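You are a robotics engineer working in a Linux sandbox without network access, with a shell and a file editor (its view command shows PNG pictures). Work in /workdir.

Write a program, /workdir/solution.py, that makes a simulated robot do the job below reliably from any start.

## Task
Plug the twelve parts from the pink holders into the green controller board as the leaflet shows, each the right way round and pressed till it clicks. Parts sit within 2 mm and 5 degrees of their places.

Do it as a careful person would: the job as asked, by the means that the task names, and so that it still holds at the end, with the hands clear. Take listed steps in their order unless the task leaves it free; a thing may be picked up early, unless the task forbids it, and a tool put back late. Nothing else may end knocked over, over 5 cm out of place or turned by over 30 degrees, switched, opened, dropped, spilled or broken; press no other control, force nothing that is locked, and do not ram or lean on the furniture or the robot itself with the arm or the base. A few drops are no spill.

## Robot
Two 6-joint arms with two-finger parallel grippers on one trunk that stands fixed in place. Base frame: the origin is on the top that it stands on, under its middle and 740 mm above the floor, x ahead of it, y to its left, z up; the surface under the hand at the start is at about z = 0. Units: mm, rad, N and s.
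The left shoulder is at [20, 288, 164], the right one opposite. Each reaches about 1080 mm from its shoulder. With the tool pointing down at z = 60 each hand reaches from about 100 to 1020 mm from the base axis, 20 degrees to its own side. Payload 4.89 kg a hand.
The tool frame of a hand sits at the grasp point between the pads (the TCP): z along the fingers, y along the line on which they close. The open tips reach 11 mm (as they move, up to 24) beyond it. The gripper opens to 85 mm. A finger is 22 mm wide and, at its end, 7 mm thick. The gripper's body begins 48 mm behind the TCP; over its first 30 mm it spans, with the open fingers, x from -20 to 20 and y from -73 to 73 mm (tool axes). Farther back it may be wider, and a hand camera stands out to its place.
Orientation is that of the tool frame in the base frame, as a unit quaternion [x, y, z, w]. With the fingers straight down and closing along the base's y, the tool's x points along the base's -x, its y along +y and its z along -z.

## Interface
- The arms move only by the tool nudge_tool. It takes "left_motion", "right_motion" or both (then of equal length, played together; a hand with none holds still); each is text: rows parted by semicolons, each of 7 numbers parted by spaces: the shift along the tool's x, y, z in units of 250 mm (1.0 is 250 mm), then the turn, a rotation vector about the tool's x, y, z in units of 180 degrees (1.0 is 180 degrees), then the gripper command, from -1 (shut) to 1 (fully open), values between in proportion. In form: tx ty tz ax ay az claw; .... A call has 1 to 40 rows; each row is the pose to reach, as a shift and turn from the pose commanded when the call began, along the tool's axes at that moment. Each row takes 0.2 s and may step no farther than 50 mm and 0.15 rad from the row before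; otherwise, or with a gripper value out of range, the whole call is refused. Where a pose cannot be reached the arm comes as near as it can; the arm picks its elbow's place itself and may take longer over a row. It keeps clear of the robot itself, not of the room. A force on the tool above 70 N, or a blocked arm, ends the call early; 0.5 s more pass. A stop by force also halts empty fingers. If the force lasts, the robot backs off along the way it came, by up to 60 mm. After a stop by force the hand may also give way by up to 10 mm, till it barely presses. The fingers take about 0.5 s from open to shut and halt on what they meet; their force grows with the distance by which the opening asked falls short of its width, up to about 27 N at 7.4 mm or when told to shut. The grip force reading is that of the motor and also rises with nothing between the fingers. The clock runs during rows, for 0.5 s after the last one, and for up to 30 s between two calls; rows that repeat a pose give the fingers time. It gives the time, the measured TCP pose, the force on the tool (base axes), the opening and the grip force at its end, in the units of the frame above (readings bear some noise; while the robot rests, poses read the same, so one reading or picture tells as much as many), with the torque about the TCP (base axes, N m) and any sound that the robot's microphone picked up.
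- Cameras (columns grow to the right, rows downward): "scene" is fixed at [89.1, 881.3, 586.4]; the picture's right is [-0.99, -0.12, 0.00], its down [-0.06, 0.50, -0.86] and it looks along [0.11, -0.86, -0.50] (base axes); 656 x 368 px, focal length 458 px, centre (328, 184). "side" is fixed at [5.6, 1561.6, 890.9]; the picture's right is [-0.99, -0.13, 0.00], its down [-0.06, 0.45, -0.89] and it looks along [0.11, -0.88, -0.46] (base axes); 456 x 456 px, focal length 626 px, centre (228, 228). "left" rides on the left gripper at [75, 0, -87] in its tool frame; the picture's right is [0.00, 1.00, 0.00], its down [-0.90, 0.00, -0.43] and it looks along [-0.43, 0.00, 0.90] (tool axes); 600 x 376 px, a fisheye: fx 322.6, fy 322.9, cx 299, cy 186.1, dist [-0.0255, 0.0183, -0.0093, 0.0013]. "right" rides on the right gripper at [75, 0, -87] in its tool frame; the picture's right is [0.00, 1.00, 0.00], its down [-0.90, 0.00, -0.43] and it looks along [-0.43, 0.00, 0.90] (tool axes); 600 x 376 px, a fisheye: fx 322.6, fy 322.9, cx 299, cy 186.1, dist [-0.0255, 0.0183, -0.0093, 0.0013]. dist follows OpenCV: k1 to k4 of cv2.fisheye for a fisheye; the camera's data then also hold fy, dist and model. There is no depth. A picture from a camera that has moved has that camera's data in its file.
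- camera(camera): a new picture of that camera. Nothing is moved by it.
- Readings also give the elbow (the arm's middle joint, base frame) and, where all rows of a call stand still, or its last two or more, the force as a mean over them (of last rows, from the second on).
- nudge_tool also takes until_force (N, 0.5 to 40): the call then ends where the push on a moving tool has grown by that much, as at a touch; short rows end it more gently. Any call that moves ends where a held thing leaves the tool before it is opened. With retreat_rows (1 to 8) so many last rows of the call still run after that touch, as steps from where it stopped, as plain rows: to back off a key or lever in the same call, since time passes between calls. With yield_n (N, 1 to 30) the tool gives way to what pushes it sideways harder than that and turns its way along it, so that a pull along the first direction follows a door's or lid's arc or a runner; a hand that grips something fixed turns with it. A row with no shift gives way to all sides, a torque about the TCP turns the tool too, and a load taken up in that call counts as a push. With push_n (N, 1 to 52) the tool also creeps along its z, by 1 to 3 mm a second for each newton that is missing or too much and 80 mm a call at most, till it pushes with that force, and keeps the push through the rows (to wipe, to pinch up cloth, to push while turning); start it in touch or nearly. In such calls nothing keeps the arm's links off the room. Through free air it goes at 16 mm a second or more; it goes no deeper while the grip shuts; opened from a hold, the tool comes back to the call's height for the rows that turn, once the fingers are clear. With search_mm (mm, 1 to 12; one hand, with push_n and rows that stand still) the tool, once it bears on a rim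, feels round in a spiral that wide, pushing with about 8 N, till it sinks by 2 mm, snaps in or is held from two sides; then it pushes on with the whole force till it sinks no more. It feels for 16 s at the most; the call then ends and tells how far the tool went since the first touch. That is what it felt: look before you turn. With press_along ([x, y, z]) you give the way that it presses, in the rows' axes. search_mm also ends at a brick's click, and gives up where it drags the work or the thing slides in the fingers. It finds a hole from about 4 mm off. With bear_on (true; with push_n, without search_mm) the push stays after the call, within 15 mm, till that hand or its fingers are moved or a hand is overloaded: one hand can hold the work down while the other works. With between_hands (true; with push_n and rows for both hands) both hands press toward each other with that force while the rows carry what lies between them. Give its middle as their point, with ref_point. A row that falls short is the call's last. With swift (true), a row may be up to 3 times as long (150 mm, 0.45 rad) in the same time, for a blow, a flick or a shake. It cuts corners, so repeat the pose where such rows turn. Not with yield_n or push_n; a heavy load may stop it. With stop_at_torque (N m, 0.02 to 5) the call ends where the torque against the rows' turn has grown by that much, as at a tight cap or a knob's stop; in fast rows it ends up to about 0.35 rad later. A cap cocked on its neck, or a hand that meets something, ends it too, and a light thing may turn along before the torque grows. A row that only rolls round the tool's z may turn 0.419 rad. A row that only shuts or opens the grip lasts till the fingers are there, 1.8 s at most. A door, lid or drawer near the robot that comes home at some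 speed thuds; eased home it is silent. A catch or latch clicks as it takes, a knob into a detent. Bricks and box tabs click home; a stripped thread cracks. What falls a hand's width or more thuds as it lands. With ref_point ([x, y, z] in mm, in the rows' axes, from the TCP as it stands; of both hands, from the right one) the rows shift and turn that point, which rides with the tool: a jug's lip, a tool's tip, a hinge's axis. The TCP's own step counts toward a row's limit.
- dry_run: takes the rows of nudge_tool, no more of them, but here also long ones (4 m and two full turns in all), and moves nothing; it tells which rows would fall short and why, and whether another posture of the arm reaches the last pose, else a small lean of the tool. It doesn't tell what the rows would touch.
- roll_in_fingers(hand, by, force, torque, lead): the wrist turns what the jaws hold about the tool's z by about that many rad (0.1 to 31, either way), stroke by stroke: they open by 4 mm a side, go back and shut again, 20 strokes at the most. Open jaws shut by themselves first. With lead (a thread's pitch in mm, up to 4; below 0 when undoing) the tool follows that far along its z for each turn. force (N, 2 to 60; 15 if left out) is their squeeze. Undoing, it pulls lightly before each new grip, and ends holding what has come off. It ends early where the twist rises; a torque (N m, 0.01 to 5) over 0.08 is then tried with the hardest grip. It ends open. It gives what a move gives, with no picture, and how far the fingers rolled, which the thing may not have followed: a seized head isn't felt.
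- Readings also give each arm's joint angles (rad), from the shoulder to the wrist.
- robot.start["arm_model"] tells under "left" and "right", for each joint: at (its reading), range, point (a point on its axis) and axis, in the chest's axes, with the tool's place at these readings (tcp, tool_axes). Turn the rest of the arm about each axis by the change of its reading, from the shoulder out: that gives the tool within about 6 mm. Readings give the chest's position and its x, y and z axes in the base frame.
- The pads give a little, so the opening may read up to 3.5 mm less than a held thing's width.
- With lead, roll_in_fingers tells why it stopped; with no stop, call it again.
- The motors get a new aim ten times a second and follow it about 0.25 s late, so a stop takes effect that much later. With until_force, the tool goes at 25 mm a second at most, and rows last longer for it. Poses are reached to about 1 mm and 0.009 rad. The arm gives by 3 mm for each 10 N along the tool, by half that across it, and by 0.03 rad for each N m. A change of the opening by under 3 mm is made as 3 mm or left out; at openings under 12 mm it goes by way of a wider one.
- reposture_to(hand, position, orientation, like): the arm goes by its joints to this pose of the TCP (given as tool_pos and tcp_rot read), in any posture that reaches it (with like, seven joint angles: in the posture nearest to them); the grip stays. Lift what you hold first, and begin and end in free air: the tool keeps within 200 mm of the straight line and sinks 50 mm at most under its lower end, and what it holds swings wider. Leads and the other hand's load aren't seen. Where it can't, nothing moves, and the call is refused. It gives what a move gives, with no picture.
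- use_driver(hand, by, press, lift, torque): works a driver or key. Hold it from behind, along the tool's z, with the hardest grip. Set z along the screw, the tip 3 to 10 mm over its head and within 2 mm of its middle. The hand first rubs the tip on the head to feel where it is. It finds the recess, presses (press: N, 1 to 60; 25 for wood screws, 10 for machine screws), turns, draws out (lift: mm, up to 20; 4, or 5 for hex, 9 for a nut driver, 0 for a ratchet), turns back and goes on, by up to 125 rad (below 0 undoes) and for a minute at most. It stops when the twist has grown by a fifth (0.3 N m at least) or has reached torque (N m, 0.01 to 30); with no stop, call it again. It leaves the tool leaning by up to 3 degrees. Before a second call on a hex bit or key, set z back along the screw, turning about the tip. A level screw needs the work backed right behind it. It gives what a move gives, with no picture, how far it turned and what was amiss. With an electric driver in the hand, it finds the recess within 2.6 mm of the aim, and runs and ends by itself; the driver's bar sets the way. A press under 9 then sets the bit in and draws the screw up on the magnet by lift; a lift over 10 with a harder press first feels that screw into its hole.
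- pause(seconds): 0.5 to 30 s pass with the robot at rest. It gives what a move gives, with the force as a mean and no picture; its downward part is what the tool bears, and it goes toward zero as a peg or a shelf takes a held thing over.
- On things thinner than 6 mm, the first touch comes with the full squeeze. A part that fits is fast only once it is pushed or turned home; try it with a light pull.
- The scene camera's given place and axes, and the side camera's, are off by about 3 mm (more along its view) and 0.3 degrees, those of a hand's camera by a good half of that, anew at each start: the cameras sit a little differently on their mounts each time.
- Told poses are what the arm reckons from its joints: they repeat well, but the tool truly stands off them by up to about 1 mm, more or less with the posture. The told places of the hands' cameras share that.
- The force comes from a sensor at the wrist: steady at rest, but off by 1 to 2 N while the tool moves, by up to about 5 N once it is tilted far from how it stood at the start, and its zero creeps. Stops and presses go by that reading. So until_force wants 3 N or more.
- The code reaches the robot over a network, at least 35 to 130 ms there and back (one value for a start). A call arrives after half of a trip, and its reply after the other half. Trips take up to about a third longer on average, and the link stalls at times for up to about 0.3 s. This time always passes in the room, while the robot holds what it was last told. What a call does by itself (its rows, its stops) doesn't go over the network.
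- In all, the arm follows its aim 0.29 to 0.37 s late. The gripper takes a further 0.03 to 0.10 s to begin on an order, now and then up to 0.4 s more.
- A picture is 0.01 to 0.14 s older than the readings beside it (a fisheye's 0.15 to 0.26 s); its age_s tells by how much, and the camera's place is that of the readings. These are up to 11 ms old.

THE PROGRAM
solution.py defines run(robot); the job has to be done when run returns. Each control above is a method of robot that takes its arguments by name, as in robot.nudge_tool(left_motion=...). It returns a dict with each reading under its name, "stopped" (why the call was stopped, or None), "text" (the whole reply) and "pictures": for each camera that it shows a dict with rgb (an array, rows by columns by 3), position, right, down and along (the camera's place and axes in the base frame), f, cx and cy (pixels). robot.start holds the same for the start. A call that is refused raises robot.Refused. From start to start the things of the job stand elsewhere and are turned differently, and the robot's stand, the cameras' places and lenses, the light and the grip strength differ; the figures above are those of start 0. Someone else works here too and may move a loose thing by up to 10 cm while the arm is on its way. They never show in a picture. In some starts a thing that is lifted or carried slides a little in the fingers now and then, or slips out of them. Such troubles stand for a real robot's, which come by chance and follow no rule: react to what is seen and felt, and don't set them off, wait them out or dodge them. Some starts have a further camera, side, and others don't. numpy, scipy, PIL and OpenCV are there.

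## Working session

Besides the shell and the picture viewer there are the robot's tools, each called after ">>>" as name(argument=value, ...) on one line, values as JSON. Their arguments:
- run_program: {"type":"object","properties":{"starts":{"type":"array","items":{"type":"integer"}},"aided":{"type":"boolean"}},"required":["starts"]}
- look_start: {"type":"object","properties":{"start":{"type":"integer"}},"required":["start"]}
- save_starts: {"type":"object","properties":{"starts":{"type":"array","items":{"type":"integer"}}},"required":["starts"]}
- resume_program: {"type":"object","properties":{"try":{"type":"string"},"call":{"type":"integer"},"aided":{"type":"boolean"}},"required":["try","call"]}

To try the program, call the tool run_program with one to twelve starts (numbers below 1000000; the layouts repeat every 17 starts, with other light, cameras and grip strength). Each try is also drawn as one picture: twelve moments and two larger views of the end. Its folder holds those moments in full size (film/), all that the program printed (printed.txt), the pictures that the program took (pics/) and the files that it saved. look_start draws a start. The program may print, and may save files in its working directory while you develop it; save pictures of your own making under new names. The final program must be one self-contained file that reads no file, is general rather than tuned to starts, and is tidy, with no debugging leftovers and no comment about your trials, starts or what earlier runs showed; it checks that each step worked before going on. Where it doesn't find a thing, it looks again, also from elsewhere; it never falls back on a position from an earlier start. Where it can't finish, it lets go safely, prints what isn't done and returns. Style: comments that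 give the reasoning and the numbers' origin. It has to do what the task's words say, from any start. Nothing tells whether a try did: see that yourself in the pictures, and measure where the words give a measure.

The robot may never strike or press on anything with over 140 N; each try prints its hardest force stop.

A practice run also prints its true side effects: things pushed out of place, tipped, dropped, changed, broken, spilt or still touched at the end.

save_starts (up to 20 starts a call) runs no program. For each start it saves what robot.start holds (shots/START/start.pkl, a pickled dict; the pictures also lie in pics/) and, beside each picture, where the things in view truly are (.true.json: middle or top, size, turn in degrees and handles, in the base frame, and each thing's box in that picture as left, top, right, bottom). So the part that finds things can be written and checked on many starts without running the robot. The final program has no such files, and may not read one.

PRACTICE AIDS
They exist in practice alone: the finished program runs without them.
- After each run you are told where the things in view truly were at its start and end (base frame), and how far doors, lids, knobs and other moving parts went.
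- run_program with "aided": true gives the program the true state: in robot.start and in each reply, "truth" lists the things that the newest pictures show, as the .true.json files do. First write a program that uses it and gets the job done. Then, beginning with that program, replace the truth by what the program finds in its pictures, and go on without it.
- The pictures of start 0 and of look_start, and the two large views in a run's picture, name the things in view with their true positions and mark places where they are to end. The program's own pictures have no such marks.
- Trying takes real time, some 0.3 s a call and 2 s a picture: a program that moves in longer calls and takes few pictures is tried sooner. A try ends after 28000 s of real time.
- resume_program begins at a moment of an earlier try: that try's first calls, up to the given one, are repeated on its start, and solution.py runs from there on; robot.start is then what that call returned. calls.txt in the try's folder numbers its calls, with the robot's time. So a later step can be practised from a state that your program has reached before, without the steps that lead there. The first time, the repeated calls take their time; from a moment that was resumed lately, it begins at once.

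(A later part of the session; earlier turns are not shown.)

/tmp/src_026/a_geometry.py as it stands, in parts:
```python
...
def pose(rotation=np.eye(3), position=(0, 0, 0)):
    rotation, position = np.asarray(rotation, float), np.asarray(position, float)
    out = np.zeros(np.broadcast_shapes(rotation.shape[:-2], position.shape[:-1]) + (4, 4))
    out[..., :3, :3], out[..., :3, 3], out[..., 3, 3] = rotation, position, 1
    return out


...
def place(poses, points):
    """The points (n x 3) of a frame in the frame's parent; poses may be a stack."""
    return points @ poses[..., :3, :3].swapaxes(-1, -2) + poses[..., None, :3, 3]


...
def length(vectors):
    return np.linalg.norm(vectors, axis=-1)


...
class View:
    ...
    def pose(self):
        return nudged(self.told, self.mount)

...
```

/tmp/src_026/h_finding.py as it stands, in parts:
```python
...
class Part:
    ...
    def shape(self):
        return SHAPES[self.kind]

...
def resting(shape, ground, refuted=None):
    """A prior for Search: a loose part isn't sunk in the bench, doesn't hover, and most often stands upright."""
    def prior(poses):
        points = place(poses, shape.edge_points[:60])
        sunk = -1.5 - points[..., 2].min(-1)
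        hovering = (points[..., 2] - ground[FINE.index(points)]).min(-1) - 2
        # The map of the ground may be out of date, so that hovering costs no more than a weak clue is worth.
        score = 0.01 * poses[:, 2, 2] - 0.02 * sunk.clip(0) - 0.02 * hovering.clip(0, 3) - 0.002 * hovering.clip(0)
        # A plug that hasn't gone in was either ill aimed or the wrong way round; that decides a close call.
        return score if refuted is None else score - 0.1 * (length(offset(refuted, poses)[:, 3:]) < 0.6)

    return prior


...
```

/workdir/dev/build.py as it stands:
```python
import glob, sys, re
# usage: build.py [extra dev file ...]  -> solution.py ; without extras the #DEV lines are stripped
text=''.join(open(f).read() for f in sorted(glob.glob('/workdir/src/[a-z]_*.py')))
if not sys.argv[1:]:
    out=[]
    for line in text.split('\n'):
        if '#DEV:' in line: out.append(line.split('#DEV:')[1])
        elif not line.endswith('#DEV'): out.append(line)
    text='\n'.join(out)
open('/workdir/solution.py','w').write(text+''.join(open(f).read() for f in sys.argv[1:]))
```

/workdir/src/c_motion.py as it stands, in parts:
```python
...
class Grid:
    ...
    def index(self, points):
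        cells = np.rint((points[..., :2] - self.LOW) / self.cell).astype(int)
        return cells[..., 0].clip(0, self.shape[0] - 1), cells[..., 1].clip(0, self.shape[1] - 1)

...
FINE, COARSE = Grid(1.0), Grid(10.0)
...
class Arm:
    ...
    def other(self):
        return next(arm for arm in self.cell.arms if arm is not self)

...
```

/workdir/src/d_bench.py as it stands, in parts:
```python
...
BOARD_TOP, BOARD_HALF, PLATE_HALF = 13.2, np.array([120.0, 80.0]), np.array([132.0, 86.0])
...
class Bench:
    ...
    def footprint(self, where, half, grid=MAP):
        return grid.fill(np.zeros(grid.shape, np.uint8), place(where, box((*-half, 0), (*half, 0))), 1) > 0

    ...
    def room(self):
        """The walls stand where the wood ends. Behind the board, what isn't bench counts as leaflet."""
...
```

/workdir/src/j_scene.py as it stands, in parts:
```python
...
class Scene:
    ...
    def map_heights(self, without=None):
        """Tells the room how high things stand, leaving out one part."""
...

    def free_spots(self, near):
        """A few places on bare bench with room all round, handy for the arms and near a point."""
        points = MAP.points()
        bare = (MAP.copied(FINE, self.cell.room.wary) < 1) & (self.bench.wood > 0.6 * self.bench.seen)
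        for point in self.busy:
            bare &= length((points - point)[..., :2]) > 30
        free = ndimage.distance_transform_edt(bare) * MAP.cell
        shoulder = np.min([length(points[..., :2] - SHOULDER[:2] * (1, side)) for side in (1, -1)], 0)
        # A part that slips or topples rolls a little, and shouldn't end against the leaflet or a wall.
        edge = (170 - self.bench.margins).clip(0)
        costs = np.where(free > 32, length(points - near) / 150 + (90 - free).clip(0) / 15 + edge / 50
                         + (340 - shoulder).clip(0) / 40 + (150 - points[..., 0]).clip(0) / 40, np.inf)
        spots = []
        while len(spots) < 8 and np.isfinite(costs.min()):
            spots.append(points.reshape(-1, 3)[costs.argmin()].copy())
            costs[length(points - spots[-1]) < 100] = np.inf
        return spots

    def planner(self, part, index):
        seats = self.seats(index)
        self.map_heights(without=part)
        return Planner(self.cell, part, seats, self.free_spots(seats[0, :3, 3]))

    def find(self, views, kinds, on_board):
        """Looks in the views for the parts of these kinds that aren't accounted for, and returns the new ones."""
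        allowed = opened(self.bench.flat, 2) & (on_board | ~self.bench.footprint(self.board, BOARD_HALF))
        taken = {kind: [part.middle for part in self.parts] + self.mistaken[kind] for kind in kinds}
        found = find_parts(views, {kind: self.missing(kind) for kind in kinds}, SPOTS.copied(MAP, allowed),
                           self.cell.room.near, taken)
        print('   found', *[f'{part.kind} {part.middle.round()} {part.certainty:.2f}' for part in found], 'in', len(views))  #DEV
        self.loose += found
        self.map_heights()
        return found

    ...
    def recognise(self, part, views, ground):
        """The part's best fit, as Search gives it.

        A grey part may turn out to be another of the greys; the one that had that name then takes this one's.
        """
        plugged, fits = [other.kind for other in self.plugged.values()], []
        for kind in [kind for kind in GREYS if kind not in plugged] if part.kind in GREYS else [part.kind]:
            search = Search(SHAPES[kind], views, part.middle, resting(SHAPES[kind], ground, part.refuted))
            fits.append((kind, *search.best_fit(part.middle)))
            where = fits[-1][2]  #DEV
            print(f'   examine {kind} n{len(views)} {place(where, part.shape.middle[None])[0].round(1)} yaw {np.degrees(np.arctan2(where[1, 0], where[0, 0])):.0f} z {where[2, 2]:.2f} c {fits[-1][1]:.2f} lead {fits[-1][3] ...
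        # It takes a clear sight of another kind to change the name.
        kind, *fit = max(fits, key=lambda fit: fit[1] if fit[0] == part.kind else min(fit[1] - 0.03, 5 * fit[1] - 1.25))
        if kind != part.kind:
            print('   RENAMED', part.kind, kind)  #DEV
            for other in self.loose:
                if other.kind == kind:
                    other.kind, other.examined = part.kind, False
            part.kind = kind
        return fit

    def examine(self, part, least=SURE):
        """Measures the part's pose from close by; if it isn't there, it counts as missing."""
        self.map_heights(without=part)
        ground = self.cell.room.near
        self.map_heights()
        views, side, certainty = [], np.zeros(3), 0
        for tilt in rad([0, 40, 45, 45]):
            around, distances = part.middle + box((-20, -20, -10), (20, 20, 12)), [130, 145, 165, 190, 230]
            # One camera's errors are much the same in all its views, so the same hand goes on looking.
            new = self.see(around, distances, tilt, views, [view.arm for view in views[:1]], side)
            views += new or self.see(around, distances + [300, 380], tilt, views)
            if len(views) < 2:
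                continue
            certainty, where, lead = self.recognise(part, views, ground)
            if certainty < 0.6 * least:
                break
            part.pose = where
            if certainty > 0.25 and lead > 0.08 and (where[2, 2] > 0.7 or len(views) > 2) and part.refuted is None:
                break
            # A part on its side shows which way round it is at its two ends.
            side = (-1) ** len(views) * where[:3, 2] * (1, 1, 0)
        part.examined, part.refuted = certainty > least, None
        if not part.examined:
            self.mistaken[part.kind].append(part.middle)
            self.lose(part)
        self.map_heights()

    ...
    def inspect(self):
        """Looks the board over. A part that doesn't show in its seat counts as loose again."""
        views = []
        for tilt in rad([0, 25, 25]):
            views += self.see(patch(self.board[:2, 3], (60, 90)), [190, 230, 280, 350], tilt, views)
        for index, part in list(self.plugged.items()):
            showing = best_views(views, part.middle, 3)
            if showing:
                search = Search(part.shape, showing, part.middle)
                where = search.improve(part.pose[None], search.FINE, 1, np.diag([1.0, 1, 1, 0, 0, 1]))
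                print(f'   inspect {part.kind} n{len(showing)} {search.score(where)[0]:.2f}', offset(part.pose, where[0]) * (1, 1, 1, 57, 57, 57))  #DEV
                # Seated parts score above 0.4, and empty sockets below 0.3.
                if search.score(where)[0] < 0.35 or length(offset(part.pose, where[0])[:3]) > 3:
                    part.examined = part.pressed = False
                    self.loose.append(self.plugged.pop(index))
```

```bash
cd /workdir; sed -n 1,403p src/f_parts.py
```

```text
# ---------------------------------------------------------------- the parts' shapes, and finding their poses

# What a face may be painted with. For the first three the pictures are asked; metal mirrors anything.
BODY, DARK, LIGHT, METAL = range(4)
PLUG_LENGTH = 6.5
SHADE_BLUR = 2.0      # changes of brightness that are slower than this (mm) are shade or glare, not print
# Directions to look from, evenly spread, about 6 degrees apart.
SIGHTS = np.array([(np.sqrt(1 - z * z) * np.cos(a), np.sqrt(1 - z * z) * np.sin(a), z)
                   for z, a in zip(np.linspace(-0.999, 0.999, 1200), np.arange(1200) * 2.39996)], np.float32)


def lettering(prints):
    """A part's top at 8 pixels per mm: 1 where it is lighter than its ground, -1 where darker.

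    prints: (text, or None for a patch; x, y, width, height, shade).
    """
    image = np.zeros((400, 400), np.float32)
    for text, x, y, width, height, shade in prints:
        ink = np.full((1, 1), 255, np.uint8)
        if text:
            ink = cv2.putText(np.zeros((80, 500), np.uint8), text, (20, 60), cv2.FONT_HERSHEY_SIMPLEX, 2, 255, 8)
            left, top, columns, rows = cv2.boundingRect(ink)
            ink = ink[top:top + rows, left:left + columns]
        ink = cv2.resize(ink[::-1], (round(8 * width), round(8 * height)), interpolation=cv2.INTER_AREA) / 255
        column, row = round(200 + 8 * x - 4 * width), round(200 + 8 * y - 4 * height)
        ground = image[row:row + ink.shape[0], column:column + ink.shape[1]]
        ground += ink * (shade - ground)
    return cv2.GaussianBlur(image, (0, 0), 3.5) - cv2.GaussianBlur(image, (0, 0), 8 * SHADE_BLUR)


class Shape:
    """A part as upright prisms (outline, bottom, top, paint), the first of which is the body that is gripped.

    The origin is under its foot, and its axes are the board's once it is plugged in.
    """

    def __init__(self, colour, blocks, prints=(), underside=(), turns=1):
        self.colour, self.blocks = np.array(colour), blocks
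        self.turns = turns      # in how many ways round it fits its socket
        outline, self.bottom, self.top, _ = blocks[0]
        self.is_round = len(outline) > 4
        self.half = np.abs(outline).max(0)
        self.corners = [np.r_[at_height(outline, low), at_height(outline, high)] for outline, low, high, _ in blocks]
        self.hull = np.concatenate(self.corners)
        self.height = self.hull[:, 2].max()
        self.middle = UP * self.height / 2
        random = np.random.default_rng(0)
        faces, edges = (random.permutation(np.concatenate(rows)) for rows in zip(*map(self.sampled, blocks)))
        faces = faces[~self.inside(faces[:, :3] + 0.02 * faces[:, 3:6])]
        edges = edges[~self.inside(edges[:, :3] + 0.02 * (edges[:, 3:6] + edges[:, 6:9]))][:600]
        # In random order, so that the first so many are always spread over the whole part.
        self.points, normals, self.paints = faces[:600, :3], faces[:600, 3:6], faces[:600, 6].astype(int)
        self.edge_points, self.tangents = edges[:, :3], edges[:, 9:]
        on_top = (faces[:, 5] > 0.5) & (faces[:, 2] > self.top - 0.01)
        printed = faces[on_top | (faces[:, 5] < -0.5) & bool(underside)][:1200]
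        self.print_points = printed[:, :3]
        self.pattern = np.where(printed[:, 5] > 0, *(sample(lettering(marks), 8 * printed[:, :2] + 199.5)
                                                     for marks in (prints, underside)))
        # For each direction to look from: how much of each point shows.
        self.face_weights = np.float16((SIGHTS @ normals.T).clip(0) * self.unhidden(self.points + 0.02 * normals))
        self.print_weights = np.float16((SIGHTS @ printed[:, 3:6].T - 0.2).clip(0)
                                        * self.unhidden(self.print_points + 0.02 * printed[:, 3:6]))
        one, two = SIGHTS @ edges[:, 3:6].T > 0, SIGHTS @ edges[:, 6:9].T > 0
        sharp = (edges[:, 3:6] * edges[:, 6:9]).sum(1) < 0.8
        self.edge_weights = (np.where(one != two, 1, 0.6 * (one & sharp)) * np.sqrt(1.001 - (SIGHTS @ self.tangents.T) ** 2)
                             * self.unhidden(self.edge_points + 0.02 * (edges[:, 3:6] + edges[:, 6:9])))
        self.edge_weights = np.float16(self.edge_weights / self.edge_weights.mean())
        # Points that are seen just beside the part.
        self.halo = (self.edge_points + 1.7 * (edges[:, 3:6] + edges[:, 6:9]))[:250]
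        self.halo_weights = self.unhidden(self.halo, -np.inf)

    @staticmethod
    def sampled(block):
        """Rows for the faces (point, normal, paint) and for the edges (point, both faces' normals, tangent)."""
        outline, low, high, paint = block
        sides = at_height(outward(outline), 0)
        grid = np.mgrid[-20:20:0.7, -20:20:0.7].reshape(2, -1).T
        grid = grid[(grid @ sides[:, :2].T < (outline * sides[:, :2]).sum(1)).all(1)]
        faces = [(*point, z, 0, 0, sign, paint) for point in grid for z, sign in ((low, -1), (high, 1))]
        edges = []
        for start, end, normal, before in zip(outline, np.roll(outline, -1, 0), sides, np.roll(sides, 1, 0)):
            if high - low > 0.4:
                faces += [(*point, z, *normal, paint) for point in spread(start, end, 0.7)
                          for z in spread(np.array([low]), np.array([high]), 0.7)[:, 0]]
                edges += [(*start, z, *normal, *before, *UP) for z in spread(np.array([low]), np.array([high]), 1.4)[:, 0]]
            edges += [(*point, z, *normal, 0, 0, sign, *unit(end - start), 0) for point in spread(start, end, 1.4)
                      for z, sign in ((high, 1), (low, -1)) if high - low > 0.9 or (sign > 0) == (high > 0)]
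        return np.array(faces, np.float32), np.array(edges, np.float32)

    def planes(self):
        for outline, low, high, _ in self.blocks:
            sides = outward(outline)
            yield (np.r_[at_height(sides, 0), [UP, -UP]].astype(np.float32),
                   np.r_[(outline * sides).sum(1), high, -low].astype(np.float32))

    def inside(self, points):
        return np.any([(points @ normals.T < levels).all(1) for normals, levels in self.planes()], 0)

    def unhidden(self, points, start=0.0):
        """For each sight and point: whether the ray from the point misses all prisms."""
        free = np.ones((len(SIGHTS), len(points)), bool)
        for normals, levels in self.planes():
            enter, leave = np.full(free.shape, start, np.float32), np.full(free.shape, np.inf, np.float32)
            for normal, level in zip(normals, levels):
                rate = SIGHTS @ normal + 1e-9
                meet = np.outer(1 / rate, level - points.astype(np.float32) @ normal)
                enter[rate < 0] = np.maximum(enter[rate < 0], meet[rate < 0])
                leave[rate > 0] = np.minimum(leave[rate > 0], meet[rate > 0])
            free &= enter >= leave
        return free


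def make_shapes():
    """Sizes, prints and colours (as in log_colours) as measured in pictures."""
    def plug(kind, paint=DARK):
        return PLUGS[kind], 0, PLUG_LENGTH, paint

    def module(kind, width, depth, top=16):
        return [(rectangle(width, depth), PLUG_LENGTH, top, BODY), plug(kind, BODY if kind == 'display' else DARK)]

    def pads(width, depth):
        return [(None, x, 0, 1.4, depth - 4, 0.4) for x in (2 - width / 2, width / 2 - 2)]

    return {
        'radio': Shape((0.07, -0.12, 4.8), module('radio', 20, 32) + [(rectangle(13, 17, 0, -3), 16, 19, METAL)],
                       [('RF', 0, -3, 8.3, 4.6, -1)] + [(None, x, 11, 0.8, 6, -0.6) for x in (-3.5, -1.4, 0.7, 2.8, 4.9)]),
        'cpu': Shape((-0.4, 0.58, 4.0), module('cpu', 34, 30) + [
            (rectangle(16, 16, -2, 2), 16, 16.7, METAL), (rectangle(14, 14, -2, 2), 16.7, 17, DARK),
            (rectangle(4.4, 9.4, 10.5, 4), 16, 18, METAL)],
                     pads(34, 30) + [('CPU', 0, -10.5, 16.5, 5.8, 1), (None, -2, 2, 16, 16, 0.7),
                                     (None, -2, 2, 14, 14, -0.4), (None, 10.5, 4, 4.4, 9.4, 0.7)]),
        'display': Shape((0.12, -0.15, 3.4), module('display', 38, 26) + [(rectangle(31, 17.5, 0, 1), 16, 20, BODY)],
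                         pads(38, 26) + [('88:88', 0, 1.1, 25.6, 7.3, 1)]),
        'buzzer': Shape((0.12, -0.15, 3.5), [(circle(24), PLUG_LENGTH, 20.5, BODY), plug('buzzer', BODY)],
                        [('+', 0, 7, 5, 5, 1), (None, 0, 0, 4, 4, -0.4)]),
        'tilt': Shape((0.6, 0.8, 3.9), module('tilt', 22, 22) + [(rectangle(6, 6, 0, 3), 16, 16.7, DARK)],
                      pads(22, 22) + [('TILT', 0, -7.5, 11.7, 4.3, 1), (None, 0, 3, 6, 6, -0.3)]),
        'knob': Shape((0.05, -0.03, 4.4), [(circle(21.8), 0, 17, BODY), (circle(6.6, count=9, flat=2), -0.1, 0, DARK)],
                      [(None, 0, 5.7, 2, 9.5, 1)], [(None, 0, 0.4, 5.5, 5, -1)]),
        'motor': Shape((1.3, -0.3, 3.9), module('motor', 22, 28) + [(rectangle(13.4, 14.2, 0, 3), 16, 24, METAL)],
                       pads(22, 28) + [('MOTOR', 0, -9.8, 14.6, 3.2, 1), (None, 0, 3, 13, 14, 0.7)]),
        'fuse': Shape((0.28, -2.1, 4.0), [(rectangle(28.8, 9), 7, 26.5, BODY)]
                      + [(rectangle(7, 1.9, x), 0, 7, METAL) for x in (-8, 8)], turns=2),
        'relay': Shape((0.8, -1.1, 4.1), module('relay', 29, 17, 28.5),
                       [('RELAY', 0, 3.1, 18.7, 4.3, -1), ('12V 10A', 0, -3.3, 22, 4.3, -1)]),
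        'terminal': Shape((-0.7, -0.75, 4.0), [(rectangle(24, 15), PLUG_LENGTH, 21.5, BODY), plug('terminal', BODY)]
                          + [(circle(5, x, 1, 8), 21.5, 21.8, METAL) for x in (-5.3, 5.3)]
                          + [(rectangle(5.6, 0.1, x, -7.55), 9.5, 15.5, DARK) for x in (-5.3, 5.3)],
                          [(None, x, 1, 4.2, 4.2, 1) for x in (-5.3, 5.3)])}


SHAPES = make_shapes()
GREYS = [kind for kind, shape in SHAPES.items() if length(shape.colour[:2]) < 0.4]      # no hue tells these apart


def likeness(colours, paint):
    """From -1 to 1: how well the colours go with a paint's."""
    hue, strength = colours[..., :2], length(paint[:2])
    if strength > 0.4:
        # Glare and deep shade both wash a hue out, but keep its direction; it counts while it outdoes the wood's.
        along = hue @ paint[:2] / strength
        aside = length(hue - along[..., None] * paint[:2] / strength)
        weakest = 0.28 + max(WOOD[:2] @ paint[:2] / strength, 0)
        misfit = np.maximum(aside / (0.1 + 0.22 * along.clip(0)), (strength - along).clip(0) / (strength - weakest))
        if paint[1] < 0 and paint[0] < 0:      # the board is green too, but bluer at the same brightness
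            misfit = np.maximum(misfit, 1 + 4 * (hue[..., 1] + np.minimum(0.43 * (5.6 - colours[..., 2]), 0.63)))
    else:
        # Greys take on some of the wood's hue in its light, the more the darker they are.
        wood = hue @ WOOD[:2] / (WOOD[:2] @ WOOD[:2])
        aside = length(hue - wood.clip(-0.2, 1)[..., None] * WOOD[:2])
        brighter = colours[..., 2] - paint[2]
        misfit = np.maximum(aside / 0.16, (wood + 0.7 * brighter).clip(0) / 1.15 if paint[2] < 4 else
                            np.maximum(wood.clip(0) / 0.68, -brighter / 1.0))
    return np.tanh(4 * (1 - misfit)).astype(np.float32)


class Window:
    """The piece of a view round a point, straightened, with what the search asks of it laid out as maps."""

    def __init__(self, view, shape, centre, half=45.0):
        self.shape, self.eye = shape, view.eye
        distance = length(centre - self.eye)
        self.native = view.focal[0] / distance      # pixels per mm
        self.scale = min(1.6 * self.native, 4.0)
        self.size = int(2 * half * self.scale)
        along = unit(centre - self.eye)
        right = unit(np.cross(view.pose[:3, 1], along))
        self.axes = np.array([right, np.cross(along, right), along])
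        lens = np.diag([self.scale * distance] * 2 + [1]) + np.outer((self.size / 2, self.size / 2, 0), UP)
        self.projection = lens @ np.c_[self.axes, -self.axes @ self.eye]
        steps = (np.arange(self.size) + 0.5 - self.size / 2) / self.scale
        pixels = view.project(centre + steps[None, :, None] * self.axes[0] + steps[:, None, None] * self.axes[1])
        self.clear = view.shows(pixels).astype(np.float32)
        self.clear[[0, -1]] = self.clear[:, [0, -1]] = 0
        colours = sample(view.colours, pixels)
        self.paint = np.array([likeness(colours, shape.colour), likeness(colours, np.array([0.12, -0.15, 3.4])),
                               likeness(colours, np.array([0.07, -0.12, 4.8])), np.zeros_like(self.clear)])
        self.paint[DARK] = np.maximum(self.paint[DARK], self.paint[BODY] - 1.2) * 0.7
        coloured = self.paint[BODY].clip(0) * (length(shape.colour[:2]) > 0.4)
        self.paint[METAL] = 0.5 * (self.paint[LIGHT].clip(0) - coloured) - 0.1
        self.paint *= self.clear
        self.brightness = colours[..., 2]
        self.shade = self.brightness - cv2.GaussianBlur(self.brightness, (0, 0), SHADE_BLUR * self.scale)
        # Edges, as their strength times their doubled direction. Soft changes are shadow or glare and are taken
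        # off; a faint edge counts nearly as much as a strong one, unless the strong one is right beside it.
        pixel = self.scale / self.native
        logs = cv2.GaussianBlur(np.log(sample(view.smooth, pixels) + 12), (0, 0), 0.3 * pixel)
        logs -= cv2.GaussianBlur(logs, (0, 0), 2.5 * pixel)
        doubled = ((cv2.Sobel(logs, -1, 1, 0) + 1j * cv2.Sobel(logs, -1, 0, 1)) ** 2).sum(-1) * (pixel / 8) ** 2
        self.edges = -doubled / (cv2.dilate(np.abs(doubled), disc(2.5 * pixel)) + 0.02 ** 2) * self.clear
        self.blurred = {}
        self.slip = np.zeros(3)      # by how much things seem shifted in this view

    def maps(self, blur):
        """Paints, edges and shade, blurred by so many mm."""
        def soften(image):
            return cv2.GaussianBlur(image, (0, 0), blur * self.scale).ravel()

        if blur not in self.blurred:
            self.blurred[blur] = (np.concatenate([soften(layer) for layer in self.paint]),
                                  (soften(self.edges.real) + 1j * soften(self.edges.imag))
                                  * np.float32(np.hypot(1, 1.2 * blur * self.native)), soften(self.shade))
        return self.blurred[blur]

    def scores(self, poses, blur, count):
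        """For each pose of the part: how well colours, edges and prints agree, judged by `count` points each."""
        shape = self.shape
        paints, edges, shade = self.maps(blur)
        onto = (self.projection @ shifted(poses, self.slip)).astype(np.float32)
        towards = ((self.eye - place(poses, shape.middle[None])) @ poses[:, :3, :3])[:, 0]
        sight = (towards.astype(np.float32) @ SIGHTS.T).argmax(1)

        def cells(points):
            u, v, w = (onto[..., :3] @ points.T + onto[..., 3:]).swapaxes(0, 1)
            column, row = ((value / w).astype(np.int32).clip(0, self.size - 1) for value in (u, v))
            return row * self.size + column

        weights = shape.face_weights[sight, :count].astype(np.float32)
        colour = (weights * paints[cells(shape.points[:count]) + shape.paints[:count] * self.size ** 2]).mean(1) * 4
        weights = shape.halo_weights[sight, :count]
        halo = (weights * paints[cells(shape.halo[:count])].clip(0)).sum(1) / (weights.sum(1) + 1)
        x, y = ((self.axes[:2] @ poses[:, :3, :3]).astype(np.float32) @ shape.tangents[:count].T).swapaxes(0, 1)
        found = edges[cells(shape.edge_points[:count])]
        along = (found.real * (x * x - y * y) + found.imag * 2 * x * y) / (x * x + y * y + 0.01)
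        outline = (shape.edge_weights[sight, :count] * along).mean(1)
        prints = np.zeros(len(poses))
        if blur < 1 and shape.pattern.any():
            where = cells(shape.print_points[:2 * count])
            weights = shape.print_weights[sight, :2 * count] * self.clear.ravel()[where]
            share = weights.mean(1, keepdims=True) + 1e-6
            seen, wanted = (values - (weights * values).mean(1, keepdims=True) / share
                            for values in (shade[where], shape.pattern[:2 * count]))
            spreads = (weights * (seen ** 2 + 0.04 ** 2)).mean(1) * (weights * (wanted ** 2 + 0.05 ** 2)).mean(1)
            prints = ((weights * seen * wanted).mean(1) / np.sqrt(spreads + 1e-9) - 0.12) * np.sqrt(share[:, 0])
        return np.stack([colour, halo, outline, prints], -1)

    def tone(self, where):
        """How bright the part's body would be at this pose."""
        shape = self.shape
        sight = (SIGHTS @ ((self.eye - where[:3, 3]) @ where[:3, :3])).argmax()
        showing = shape.points[(shape.face_weights[sight] > 0.1) & (shape.paints == BODY)]
        pixels = place(self.projection @ shifted(where, self.slip), showing)
        return np.median(sample(self.brightness, pixels[:, :2] / pixels[:, 2:]))


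def stepped(poses, middle, steps):
    """The poses turned about their point `middle` by steps[..., 3:] and shifted by steps[..., :3], in base axes."""
    rotations = Rotation.from_rotvec(steps[..., 3:].reshape(-1, 3)).as_matrix().reshape(steps.shape[:-1] + (3, 3))
    rotations = rotations @ poses[..., :3, :3]
    return pose(rotations, place(poses, middle[None])[..., 0, :] + steps[..., :3] - rotations @ middle)


CUBE_TURNS = Rotation.create_group('O').as_matrix()
LEVEL = np.diag([1.0, 1, 0, 0, 0, 1])      # the freedom of a part that stands on something level


class Search:
    """Looks for the pose of a part that explains several views best."""
    # Each stage: blur (mm), points, first and last size of the steps tried (mm), rounds.
    ROUGH, CLOSE, FINE = (2.0, 100, 3.0, 1.2, 5), (0.8, 250, 1.3, 0.5, 6), (0.2, 600, 0.5, 0.08, 12)
    WEIGHTS = (0.5, -0.3, 1, 0.6)      # of colour, halo, outline and print

    def __init__(self, shape, views, centre, prior=lambda poses: 0):
        self.shape, self.prior = shape, prior
        self.windows = [Window(view, shape, centre) for view in views]
        self.random = np.random.default_rng(0)

    def terms(self, poses, stage=FINE):
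        return np.mean([np.concatenate([window.scores(some, *stage[:2]) for some in batches(poses, 60000 // stage[1])])
                        for window in self.windows], 0)

    def score(self, poses, stage=FINE):
        return self.terms(poses, stage) @ self.WEIGHTS + self.prior(poses)

    def sharpness(self, where):
        """How well the part's edges and print show at this pose, whatever glare has done to its colour."""
        return self.terms(where[None])[0] @ (0, 0, 1, 0.5)

    def certainty(self, where):
        """Above 0.2 for a part that is there: its edges show, and its colour fills its outline and ends there."""
        colour, halo, _, _ = self.terms(where[None])[0]
        certainty = self.sharpness(where) * np.clip(1.3 * colour + 0.7, 0, 1) * np.clip(1.2 - 1.4 * halo, 0, 1)
        if length(self.shape.colour[:2]) > 0.4:
            return certainty
        # On the whole a grey body shows 0.4 +- 0.3 brighter than its paint; the knob's and the buzzer's are 0.9 apart.
        off = np.mean([window.tone(where) for window in self.windows]) - self.shape.colour[2] - 0.4
        return certainty * np.clip(1.5 - abs(off) / 0.8, 0.5, 1)

    def improve(self, poses, stage, keep=1, freedom=np.eye(6), spin=True):
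        """Tries random steps from each pose and follows the better ones; returns the best distinct poses."""
        sizes, middle = np.r_[1, 1, 1, [1.3 / self.shape.half.max()] * 3], self.shape.middle
        for size in np.geomspace(*stage[2:]):
            steps = (self.random.normal(0, size, (len(poses), 10, 6)) * sizes) @ freedom.T
            steps = np.concatenate([steps, -steps], 1)
            scores = self.score(stepped(poses[:, None], middle, steps).reshape(-1, 4, 4), stage)
            weights = (np.log(5.5) - np.log(1 + (-scores).reshape(len(poses), -1).argsort(1).argsort(1))).clip(0)
            poses = stepped(poses, middle, (weights[..., None] * steps).sum(1) / weights.sum(1)[:, None])
        return self.distinct(poses, stage, keep, spin)

    def distinct(self, poses, stage, keep, spin=True):
        """The best poses that differ; without `spin`, a round part's turn about its axis is no difference."""
        poses = poses[np.argsort(-self.score(poses, stage))]
        marks = place(poses, self.shape.middle + 10 * np.eye(3)[0 if spin or not self.shape.is_round else 2:])
        kept, left = [], np.ones(len(poses), bool)
        while left.any() and len(kept) < keep:
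            kept.append(left.argmax())
            left &= length(marks - marks[kept[-1]]).max(1) > 3
        return poses[kept]

    def roughly(self, centre):
        """Poses that fit, the best first, for a part that lies in any way with its middle near the centre."""
        level = (turn('z', np.arange(6) * np.pi / 12)[:, None] @ CUBE_TURNS).reshape(-1, 3, 3)
        poses, middle = np.zeros((0, 4, 4)), self.shape.middle
        for scatter, count in ((5, 30), (1, 80)):      # the first pass only tells where it is
            rotations = np.r_[level, level, Rotation.random(1200, self.random).as_matrix()]
            tried = pose(rotations, centre - rotations @ middle + self.random.normal(0, scatter, (len(rotations), 3)))
            tried = np.r_[poses, self.distinct(tried, self.ROUGH, count, False)]
            poses = self.improve(tried, self.ROUGH, count // 3, spin=False)
            centre = place(poses[0], middle[None])[0]
        return self.improve(poses, self.CLOSE, 4, spin=False)

    def exactly(self, poses):
        """Turned over or round, a part has much the same outline; so this tries those ways, and then looks closely."""
        body = UP * (self.shape.bottom + self.shape.top) / 2

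        def turned(poses, turns):
            return (poses[:, None] @ pose(turns, body - turns @ body)).reshape(-1, 4, 4)

        others = self.distinct(turned(poses, CUBE_TURNS), self.CLOSE, 25, False)
        poses = self.improve(np.r_[poses, others], self.CLOSE, 8, spin=False)
        if self.shape.is_round:      # only the print tells its ends and its spin, and that takes a close look
            spins = turned(self.improve(poses, self.FINE, 3, spin=False), turn('z', np.arange(36) * np.pi / 18))
            poses = np.r_[self.distinct(spins, self.FINE, 5),
                          self.distinct(turned(spins[:36], turn('x', [np.pi])), self.FINE, 3)]
        return self.improve(poses, self.FINE, 8)

    def reconciled(self, where, freedom=np.eye(6)):
        """The score, the certainty and the pose when each view may be shifted a little on its own.

        The arm's errors differ from view to view, by up to 2.5 mm, which is more than the finest clues are large.
        """
        grid, toll = np.mgrid[-4:5, -4:5].reshape(2, -1).T, 0.01
        for rounds in (((0.75, 0.5, 300), (0.15, 0.2, 600)), ((0.15, 0.2, 600),)):
            for window in self.windows:
                window.slip = window.slip * (len(rounds) == 1)
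                for step, blur, count in rounds:
                    shifts = step * grid @ window.axes[:2]
                    scores = window.scores(shifted(np.tile(where, (len(shifts), 1, 1)), shifts), blur, count) @ self.WEIGHTS
                    window.slip = window.slip + shifts[(scores - toll * length(window.slip + shifts) ** 2).argmax()]
            # What the views' shifts have in common is the part's.
            across = np.concatenate([window.axes[:2] for window in self.windows]) @ freedom[:3, :3]
            slips = np.concatenate([window.axes[:2] @ window.slip for window in self.windows])
            common = np.linalg.solve(across.T @ across + 0.02 * np.eye(3), across.T @ slips)
            for window in self.windows:
                window.slip = window.slip - common
            where = self.improve(shifted(where, common)[None], (0.2, 600, 0.35, 0.08, 7), 1, freedom)[0]
        tolls = [toll * length(window.axes[:2] @ window.slip) ** 2 for window in self.windows]
        return self.score(where[None])[0] - np.mean(tolls), self.certainty(where), where

    def settled(self, fit):
        """The fit with the part exactly level on the bench or a holder, if it is nearly so and fits as well."""
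        where = fit[2]
        face = where[2, :3] * (np.abs(where[2, :3]) > np.cos(rad(9)))
        lowest = place(where, self.shape.hull)[:, 2].min()
        ground = min((0, HOLDER_TOP), key=lambda height: abs(height - lowest))
        if face.any() and abs(lowest - ground) < 3.5:
            level = stepped(where, self.shape.middle, np.r_[0, 0, 0, np.cross(where[:3, :3] @ unit(face), UP)])
            level[2, 3] += ground - place(level, self.shape.hull)[:, 2].min()
            level = self.reconciled(level, LEVEL)
            if level[0] > 0.88 * fit[0]:
                return level
        return fit

    def best_fit(self, centre):
        """The certainty, the pose, and by how much that leads over any pose that would call for another grip."""
        fits = sorted(map(self.reconciled, self.exactly(self.roughly(centre))), key=lambda fit: -fit[0])
        _, certainty, where = self.settled(fits[0])
        # The axis always matters, and which way round it is does when it stands.
        axes = [0, 2] if where[2, 2] > 0.7 and self.shape.turns == 1 else [2]
        rivals = [score for score, _, other in fits if length((other - where)[:3, axes].T).max() > 0.5]
        return certainty, where, fits[0][0] - max(rivals, default=0)
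```

```bash
cd /workdir; awk -F'[][]' '$2>=175 && $2<=300' runs/033_start314/out.txt | grep -E "move|TROUBLE|^\[[0-9]+\] \(" | cut -c1-150 | head -12; python - <<'EOF'
def sub(f,old,new):
    s=open(f).read(); assert s.count(old)==1,(f,old,s.count(old)); open(f,'w').write(s.replace(old,new))
f='src/h_finding.py'
sub(f,'''    """A prior for Search: a loose part isn't sunk in the bench, doesn't hover, and most often stands upright."""
    def prior(poses):
        points = place(poses, shape.edge_points[:60])
        sunk = -1.5 - points[..., 2].min(-1)
        hovering = (points[..., 2] - ground[FINE.index(points)]).min(-1) - 2
''','''    """A prior for Search: a part isn't sunk in the bench or the board, doesn't hover, and most often stands upright.

    ground: maps of the least and of the greatest height that it may rest on.
    """
    def prior(poses):
        points = place(poses, shape.edge_points[:60])
        over_floor, over_things = ((points[..., 2] - heights[FINE.index(points)]).min(-1) for heights in ground)
        sunk, hovering = -1.5 - over_floor, over_things - 2
''')
f='src/j_scene.py'
sub(f,'''    def free_spots(self, near):''','''    def ground(self, without=None):
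        """The two maps that resting() wants; the part in question is left out of them."""
        self.map_heights(without)
        things = self.cell.room.near
        self.map_heights()
        return BOARD_TOP * self.bench.footprint(self.board, BOARD_HALF - 3, FINE).astype(np.float32), things

    def free_spots(self, near):''')
sub(f,'''                           self.cell.room.near, taken)''','''                           self.ground(), taken)''')
sub(f,'''        self.map_heights(without=part)
        ground = self.cell.room.near
        self.map_heights()
        views, side, certainty = [], np.zeros(3), 0
''','''        ground, views, side, certainty = self.ground(without=part), [], np.zeros(3), 0
''')
sub(f,'''        # It takes a clear sight of another kind to change the name.
''','''        # It takes a clear sight of another kind to change the name, and a clearer one than its bearer has given.
        bearers = {other.kind: other.certainty for other in self.loose if other.kind != part.kind}
        fits = [fit for fit in fits if fit[1] > bearers.get(fit[0], -np.inf)]
''')
sub(f,'''                    other.kind, other.examined = part.kind, False
''','''                    other.kind, other.examined, other.certainty = part.kind, False, 0
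''')
sub(f,'''        part.examined, part.refuted = certainty > least, None
''','''        part.examined, part.certainty, part.refuted = certainty > least, certainty, None
''')
sub(f,'''                    part.examined = part.pressed = False
                    self.loose.append(self.plugged.pop(index))
''','''                    self.look_again(index)

    def look_again(self, index):
        """A close look at a doubtful part. Since it has clicked, it is home if it still stands about where it did."""
        part = self.plugged.pop(index)
        seat, middle, part.pressed = part.pose, part.middle, False
        self.loose.append(part)
        self.examine(part)
        shift = part.middle - middle      # one that has come unlatched stands 5 mm higher or more
        if part.examined and length(shift[:2]) < 6 and shift[2] < 4 and part.pose[2, 2] > 0.9:
            self.loose.remove(part)
            self.plugged[index], part.pose = part, seat
''')
sub(f,'''        """Looks the board over. A part that doesn't show in its seat counts as loose again."""''','''        """Looks the board over. A part that doesn't show in its seat even from close by counts as loose again."""''')
EOF
cat dev/t_exam2.py | head -40; cat dev/t_onboard.py | head -40; sed -n 1,45p src/e_board.py
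```

```text
[180] ('buzzer', 87, 53) 572.9
[187]    move left cost 16.7 plugs False width 24.0 play 5.0 lean 105 tilt 14 goal tilt 15 [410. 262.  12.]
[211]    move left cost 16.4 plugs False width 24.0 play 5.0 lean 90 tilt 5 goal tilt 0 [410. 262.  12.]
[233]    move left cost 17.6 plugs False width 24.0 play 5.0 lean 90 tilt 15 goal tilt 0 [410. 262.  12.]
[255]    move left cost 16.3 plugs False width 24.0 play 5.0 lean 90 tilt 1 goal tilt 0 [410. 262.  12.]
[277]    move left cost 16.3 plugs False width 24.0 play 5.0 lean 75 tilt 14 goal tilt 15 [410. 262.  12.]
[299]    move left cost 16.3 plugs False width 24.0 play 5.0 lean 90 tilt 3 goal tilt 0 [410. 262.  12.]
import pickle, numpy as np
np.set_printoptions(precision=2, suppress=True, linewidth=200)
R=sum((pickle.load(open(f'/tmp/exam{h}.pkl','rb')) for h in (0,1)),[])
def ok(r,k):
    t=r['truth']; p,yaw,tilt=r[k][:3]; period=180 if r['kind']=='fuse' else 360
    dy=abs((yaw-t[2]+period/2)%period-period/2)
    return abs(tilt-t[3])<15 and (dy<12 or t[3]>40), dy, np.linalg.norm((p-t[1])[:2]), abs(p[2]-t[1][2])
P=[r for r in R if r['truth']]; N=[r for r in R if not r['truth']]
print(len(P),len(N),'time',np.mean([r['t'] for r in R]))
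for k in('old','new'):
    o=np.array([ok(r,k) for r in P]); g=o[:,0]>0; up=g&np.array([r['truth'][3]<40 for r in P])
    print(k,'wrong',(~g).sum(),'yaw rms',np.sqrt((o[up,1]**2).mean()).round(2),'xy',np.percentile(o[g,2],[50,90,99]),'z',np.percentile(o[g,3],[50,90,99]),'c',np.percentile([r[k][3] for r in P],[0,2,10,50]),'false c',np.sort([r[k][3] for r in N])[-8:])
    print('    leads of wrong',np.sort([r[k][4] for r,x in zip(P,g) if not x]),'of right',np.percentile([r[k][4] for r,x in zip(P,g) if x],[5,25,50]))
for r in P:
    if not ok(r,'new')[0] or r['new'][3]<.22 : print(r['run'],r['call'],r['kind'],r['n'],r['truth'][1:],'old',np.array(r['old'][1:]),'new',r['new'][0].round(),np.array(r['new'][1:]))
from lib import *
# parts dropped on or beside the board and the holders
run,n,seed=sys.argv[1],int(sys.argv[2]),int(sys.argv[3])
S=Session(run); sc=rebuilt(S); room=S.cell.room; rng=np.random.default_rng(seed); out=[]
while len(out)<n:
    index=rng.integers(12); kind=SOCKETS[index][0]; sh=SHAPES[kind]; sc.loose=[]
    sc.plugged={i:Part(SOCKETS[i][0],sc.seats(i)[0],1) for i in range(index)}
    for q in sc.plugged.values(): q.examined=True
    sc.map_heights(); base=room.near
    p=place(S.board,np.array([[rng.uniform(-175,175),rng.uniform(-100,100),0]]))[0]
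    R=turn('z',rng.uniform(0,7))@CUBE_TURNS[rng.integers(24)]; T=pose(R,p-R@sh.middle)
    pts=place(T,sh.points); T[2,3]+=(base[FINE.index(pts)]-pts[:,2]).max()
    low=place(T,sh.hull)[:,2].min()
    if low>21: continue
    part=Part(kind,T,1); part.examined=True; sc.loose=[part]
    try:
        m=sc.planner(part,index).next_move()
        if m: r='skew' if m.is_skew else 'move'
        else:
            sc.map_heights(); plan_shove(S.cell,part,(sc.free_spots(part.middle)+[sc.board[:3,3]])[0]); r='shove'
    except Stuck: r='stuck'
    out.append(r)
    if r!='move': print(r,kind,index,part.middle.round(),round(low),T[2,2].round(1))
print({k:out.count(k) for k in('move','skew','shove','stuck')})


# ---------------------------------------------------------------- the board

def rectangle(width, depth, x=0.0, y=0.0, cut=0.0):
    """Corners, anticlockwise; `cut` takes off the corner at -x, -y, as the keys do."""
    w, d = width / 2, depth / 2
    corners = [(w, -d), (w, d), (-w, d)] + ([(-w, cut - d), (cut - w, -d)] if cut else [(-w, -d)])
    return np.array(corners) + (x, y)


def circle(diameter, x=0.0, y=0.0, count=24, flat=None):
    """A polygon, anticlockwise; `flat` cuts it off that far below its middle."""
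    half = 0.0 if flat is None else np.arccos(2 * flat / diameter)
    angles = np.linspace(half, 2 * np.pi - half, count + 1)[:count + (flat is not None)] - np.pi / 2
    return diameter / 2 * np.c_[np.cos(angles), np.sin(angles)] + (x, y)


def outward(outline):
    sides = unit(np.roll(outline, -1, 0) - outline)
    return np.c_[sides[:, 1], -sides[:, 0]]


def grown(outline, by):
    normals = outward(outline)
    before = np.roll(normals, 1, 0)
    return outline + by * (normals + before) / (1 + (normals * before).sum(1))[:, None]


def at_height(outline, z):
    return np.c_[outline, np.full(len(outline), z)]


def spread(start, end, spacing):
    """Points along a line, the ends left out."""
    count = max(1, round(length(end - start) / spacing))
    return start + (end - start) * (np.arange(count)[:, None] + 0.5) / count


# The plugs' outlines: the sockets' openings as measured in pictures, less the 0.3 mm of play on each side.
PLUGS = {'radio': rectangle(14, 26, cut=5.5), 'cpu': rectangle(28, 24, cut=5.5), 'display': rectangle(32, 20, cut=5.5),
         'buzzer': circle(18, count=9, flat=5.6), 'tilt': rectangle(16, 16, cut=5.5),
         'motor': rectangle(16, 22, cut=5.5), 'fuse': rectangle(24, 3.2), 'relay': rectangle(23, 11, cut=4.2),
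         'terminal': rectangle(18, 9, cut=3.4)}
# The sockets in the leaflet's order, in the board's frame (x to the right of its print, y up).
```

```bash
cd /workdir && python dev/build.py && python dev/lint.py; wc -l solution.py src/*.py; diff /tmp/final_032.py solution.py
```

```text
  2415 solution.py
   146 src/a_geometry.py
   114 src/b_body.py
   360 src/c_motion.py
   137 src/d_bench.py
   169 src/e_board.py
   403 src/f_parts.py
    50 src/g_looking.py
    91 src/h_finding.py
   315 src/i_grips.py
   321 src/j_scene.py
   259 src/k_handling.py
    72 src/z_run.py
  4852 total
1407c1407,1410
<     """A prior for Search: a loose part isn't sunk in the bench, doesn't hover, and most often stands upright."""
---
>     """A prior for Search: a part isn't sunk in the bench or the board, doesn't hover, and most often stands upright.
> 
>     ground: maps of the least and of the greatest height that it may rest on.
>     """
1410,1411c1413,1414
<         sunk = -1.5 - points[..., 2].min(-1)
<         hovering = (points[..., 2] - ground[FINE.index(points)]).min(-1) - 2
---
>         over_floor, over_things = ((points[..., 2] - heights[FINE.index(points)]).min(-1) for heights in ground)
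>         sunk, hovering = -1.5 - over_floor, over_things - 2
1932a1936,1942
>     def ground(self, without=None):
>         """The two maps that resting() wants; the part in question is left out of them."""
>         self.map_heights(without)
>         things = self.cell.room.near
>         self.map_heights()
>         return BOARD_TOP * self.bench.footprint(self.board, BOARD_HALF - 3, FINE).astype(np.float32), things
> 
1961c1971
<                            self.cell.room.near, taken)
---
>                            self.ground(), taken)
1980c1990,1992
<         # It takes a clear sight of another kind to change the name.
---
>         # It takes a clear sight of another kind to change the name, and a clearer one than its bearer has given.
>         bearers = {other.kind: other.certainty for other in self.loose if other.kind != part.kind}
>         fits = [fit for fit in fits if fit[1] > bearers.get(fit[0], -np.inf)]
1985c1997
<                     other.kind, other.examined = part.kind, False
---
>                     other.kind, other.examined, other.certainty = part.kind, False, 0
1991,1994c2003
<         self.map_heights(without=part)
<         ground = self.cell.room.near
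<         self.map_heights()
<         views, side, certainty = [], np.zeros(3), 0
---
>         ground, views, side, certainty = self.ground(without=part), [], np.zeros(3), 0
2010c2019
<         part.examined, part.refuted = certainty > least, None
---
>         part.examined, part.certainty, part.refuted = certainty > least, certainty, None
2067c2076
<         """Looks the board over. A part that doesn't show in its seat counts as loose again."""
---
>         """Looks the board over. A part that doesn't show in its seat even from close by counts as loose again."""
2078,2079c2087,2098
<                     part.examined = part.pressed = False
<                     self.loose.append(self.plugged.pop(index))
---
>                     self.look_again(index)
> 
>     def look_again(self, index):
>         """A close look at a doubtful part. Since it has clicked, it is home if it still stands about where it did."""
>         part = self.plugged.pop(index)
>         seat, middle, part.pressed = part.pose, part.middle, False
>         self.loose.append(part)
>         self.examine(part)
>         shift = part.middle - middle      # one that has come unlatched stands 5 mm higher or more
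>         if part.examined and length(shift[:2]) < 6 and shift[2] < 4 and part.pose[2, 2] > 0.9:
>             self.loose.remove(part)
>             self.plugged[index], part.pose = part, seat
```

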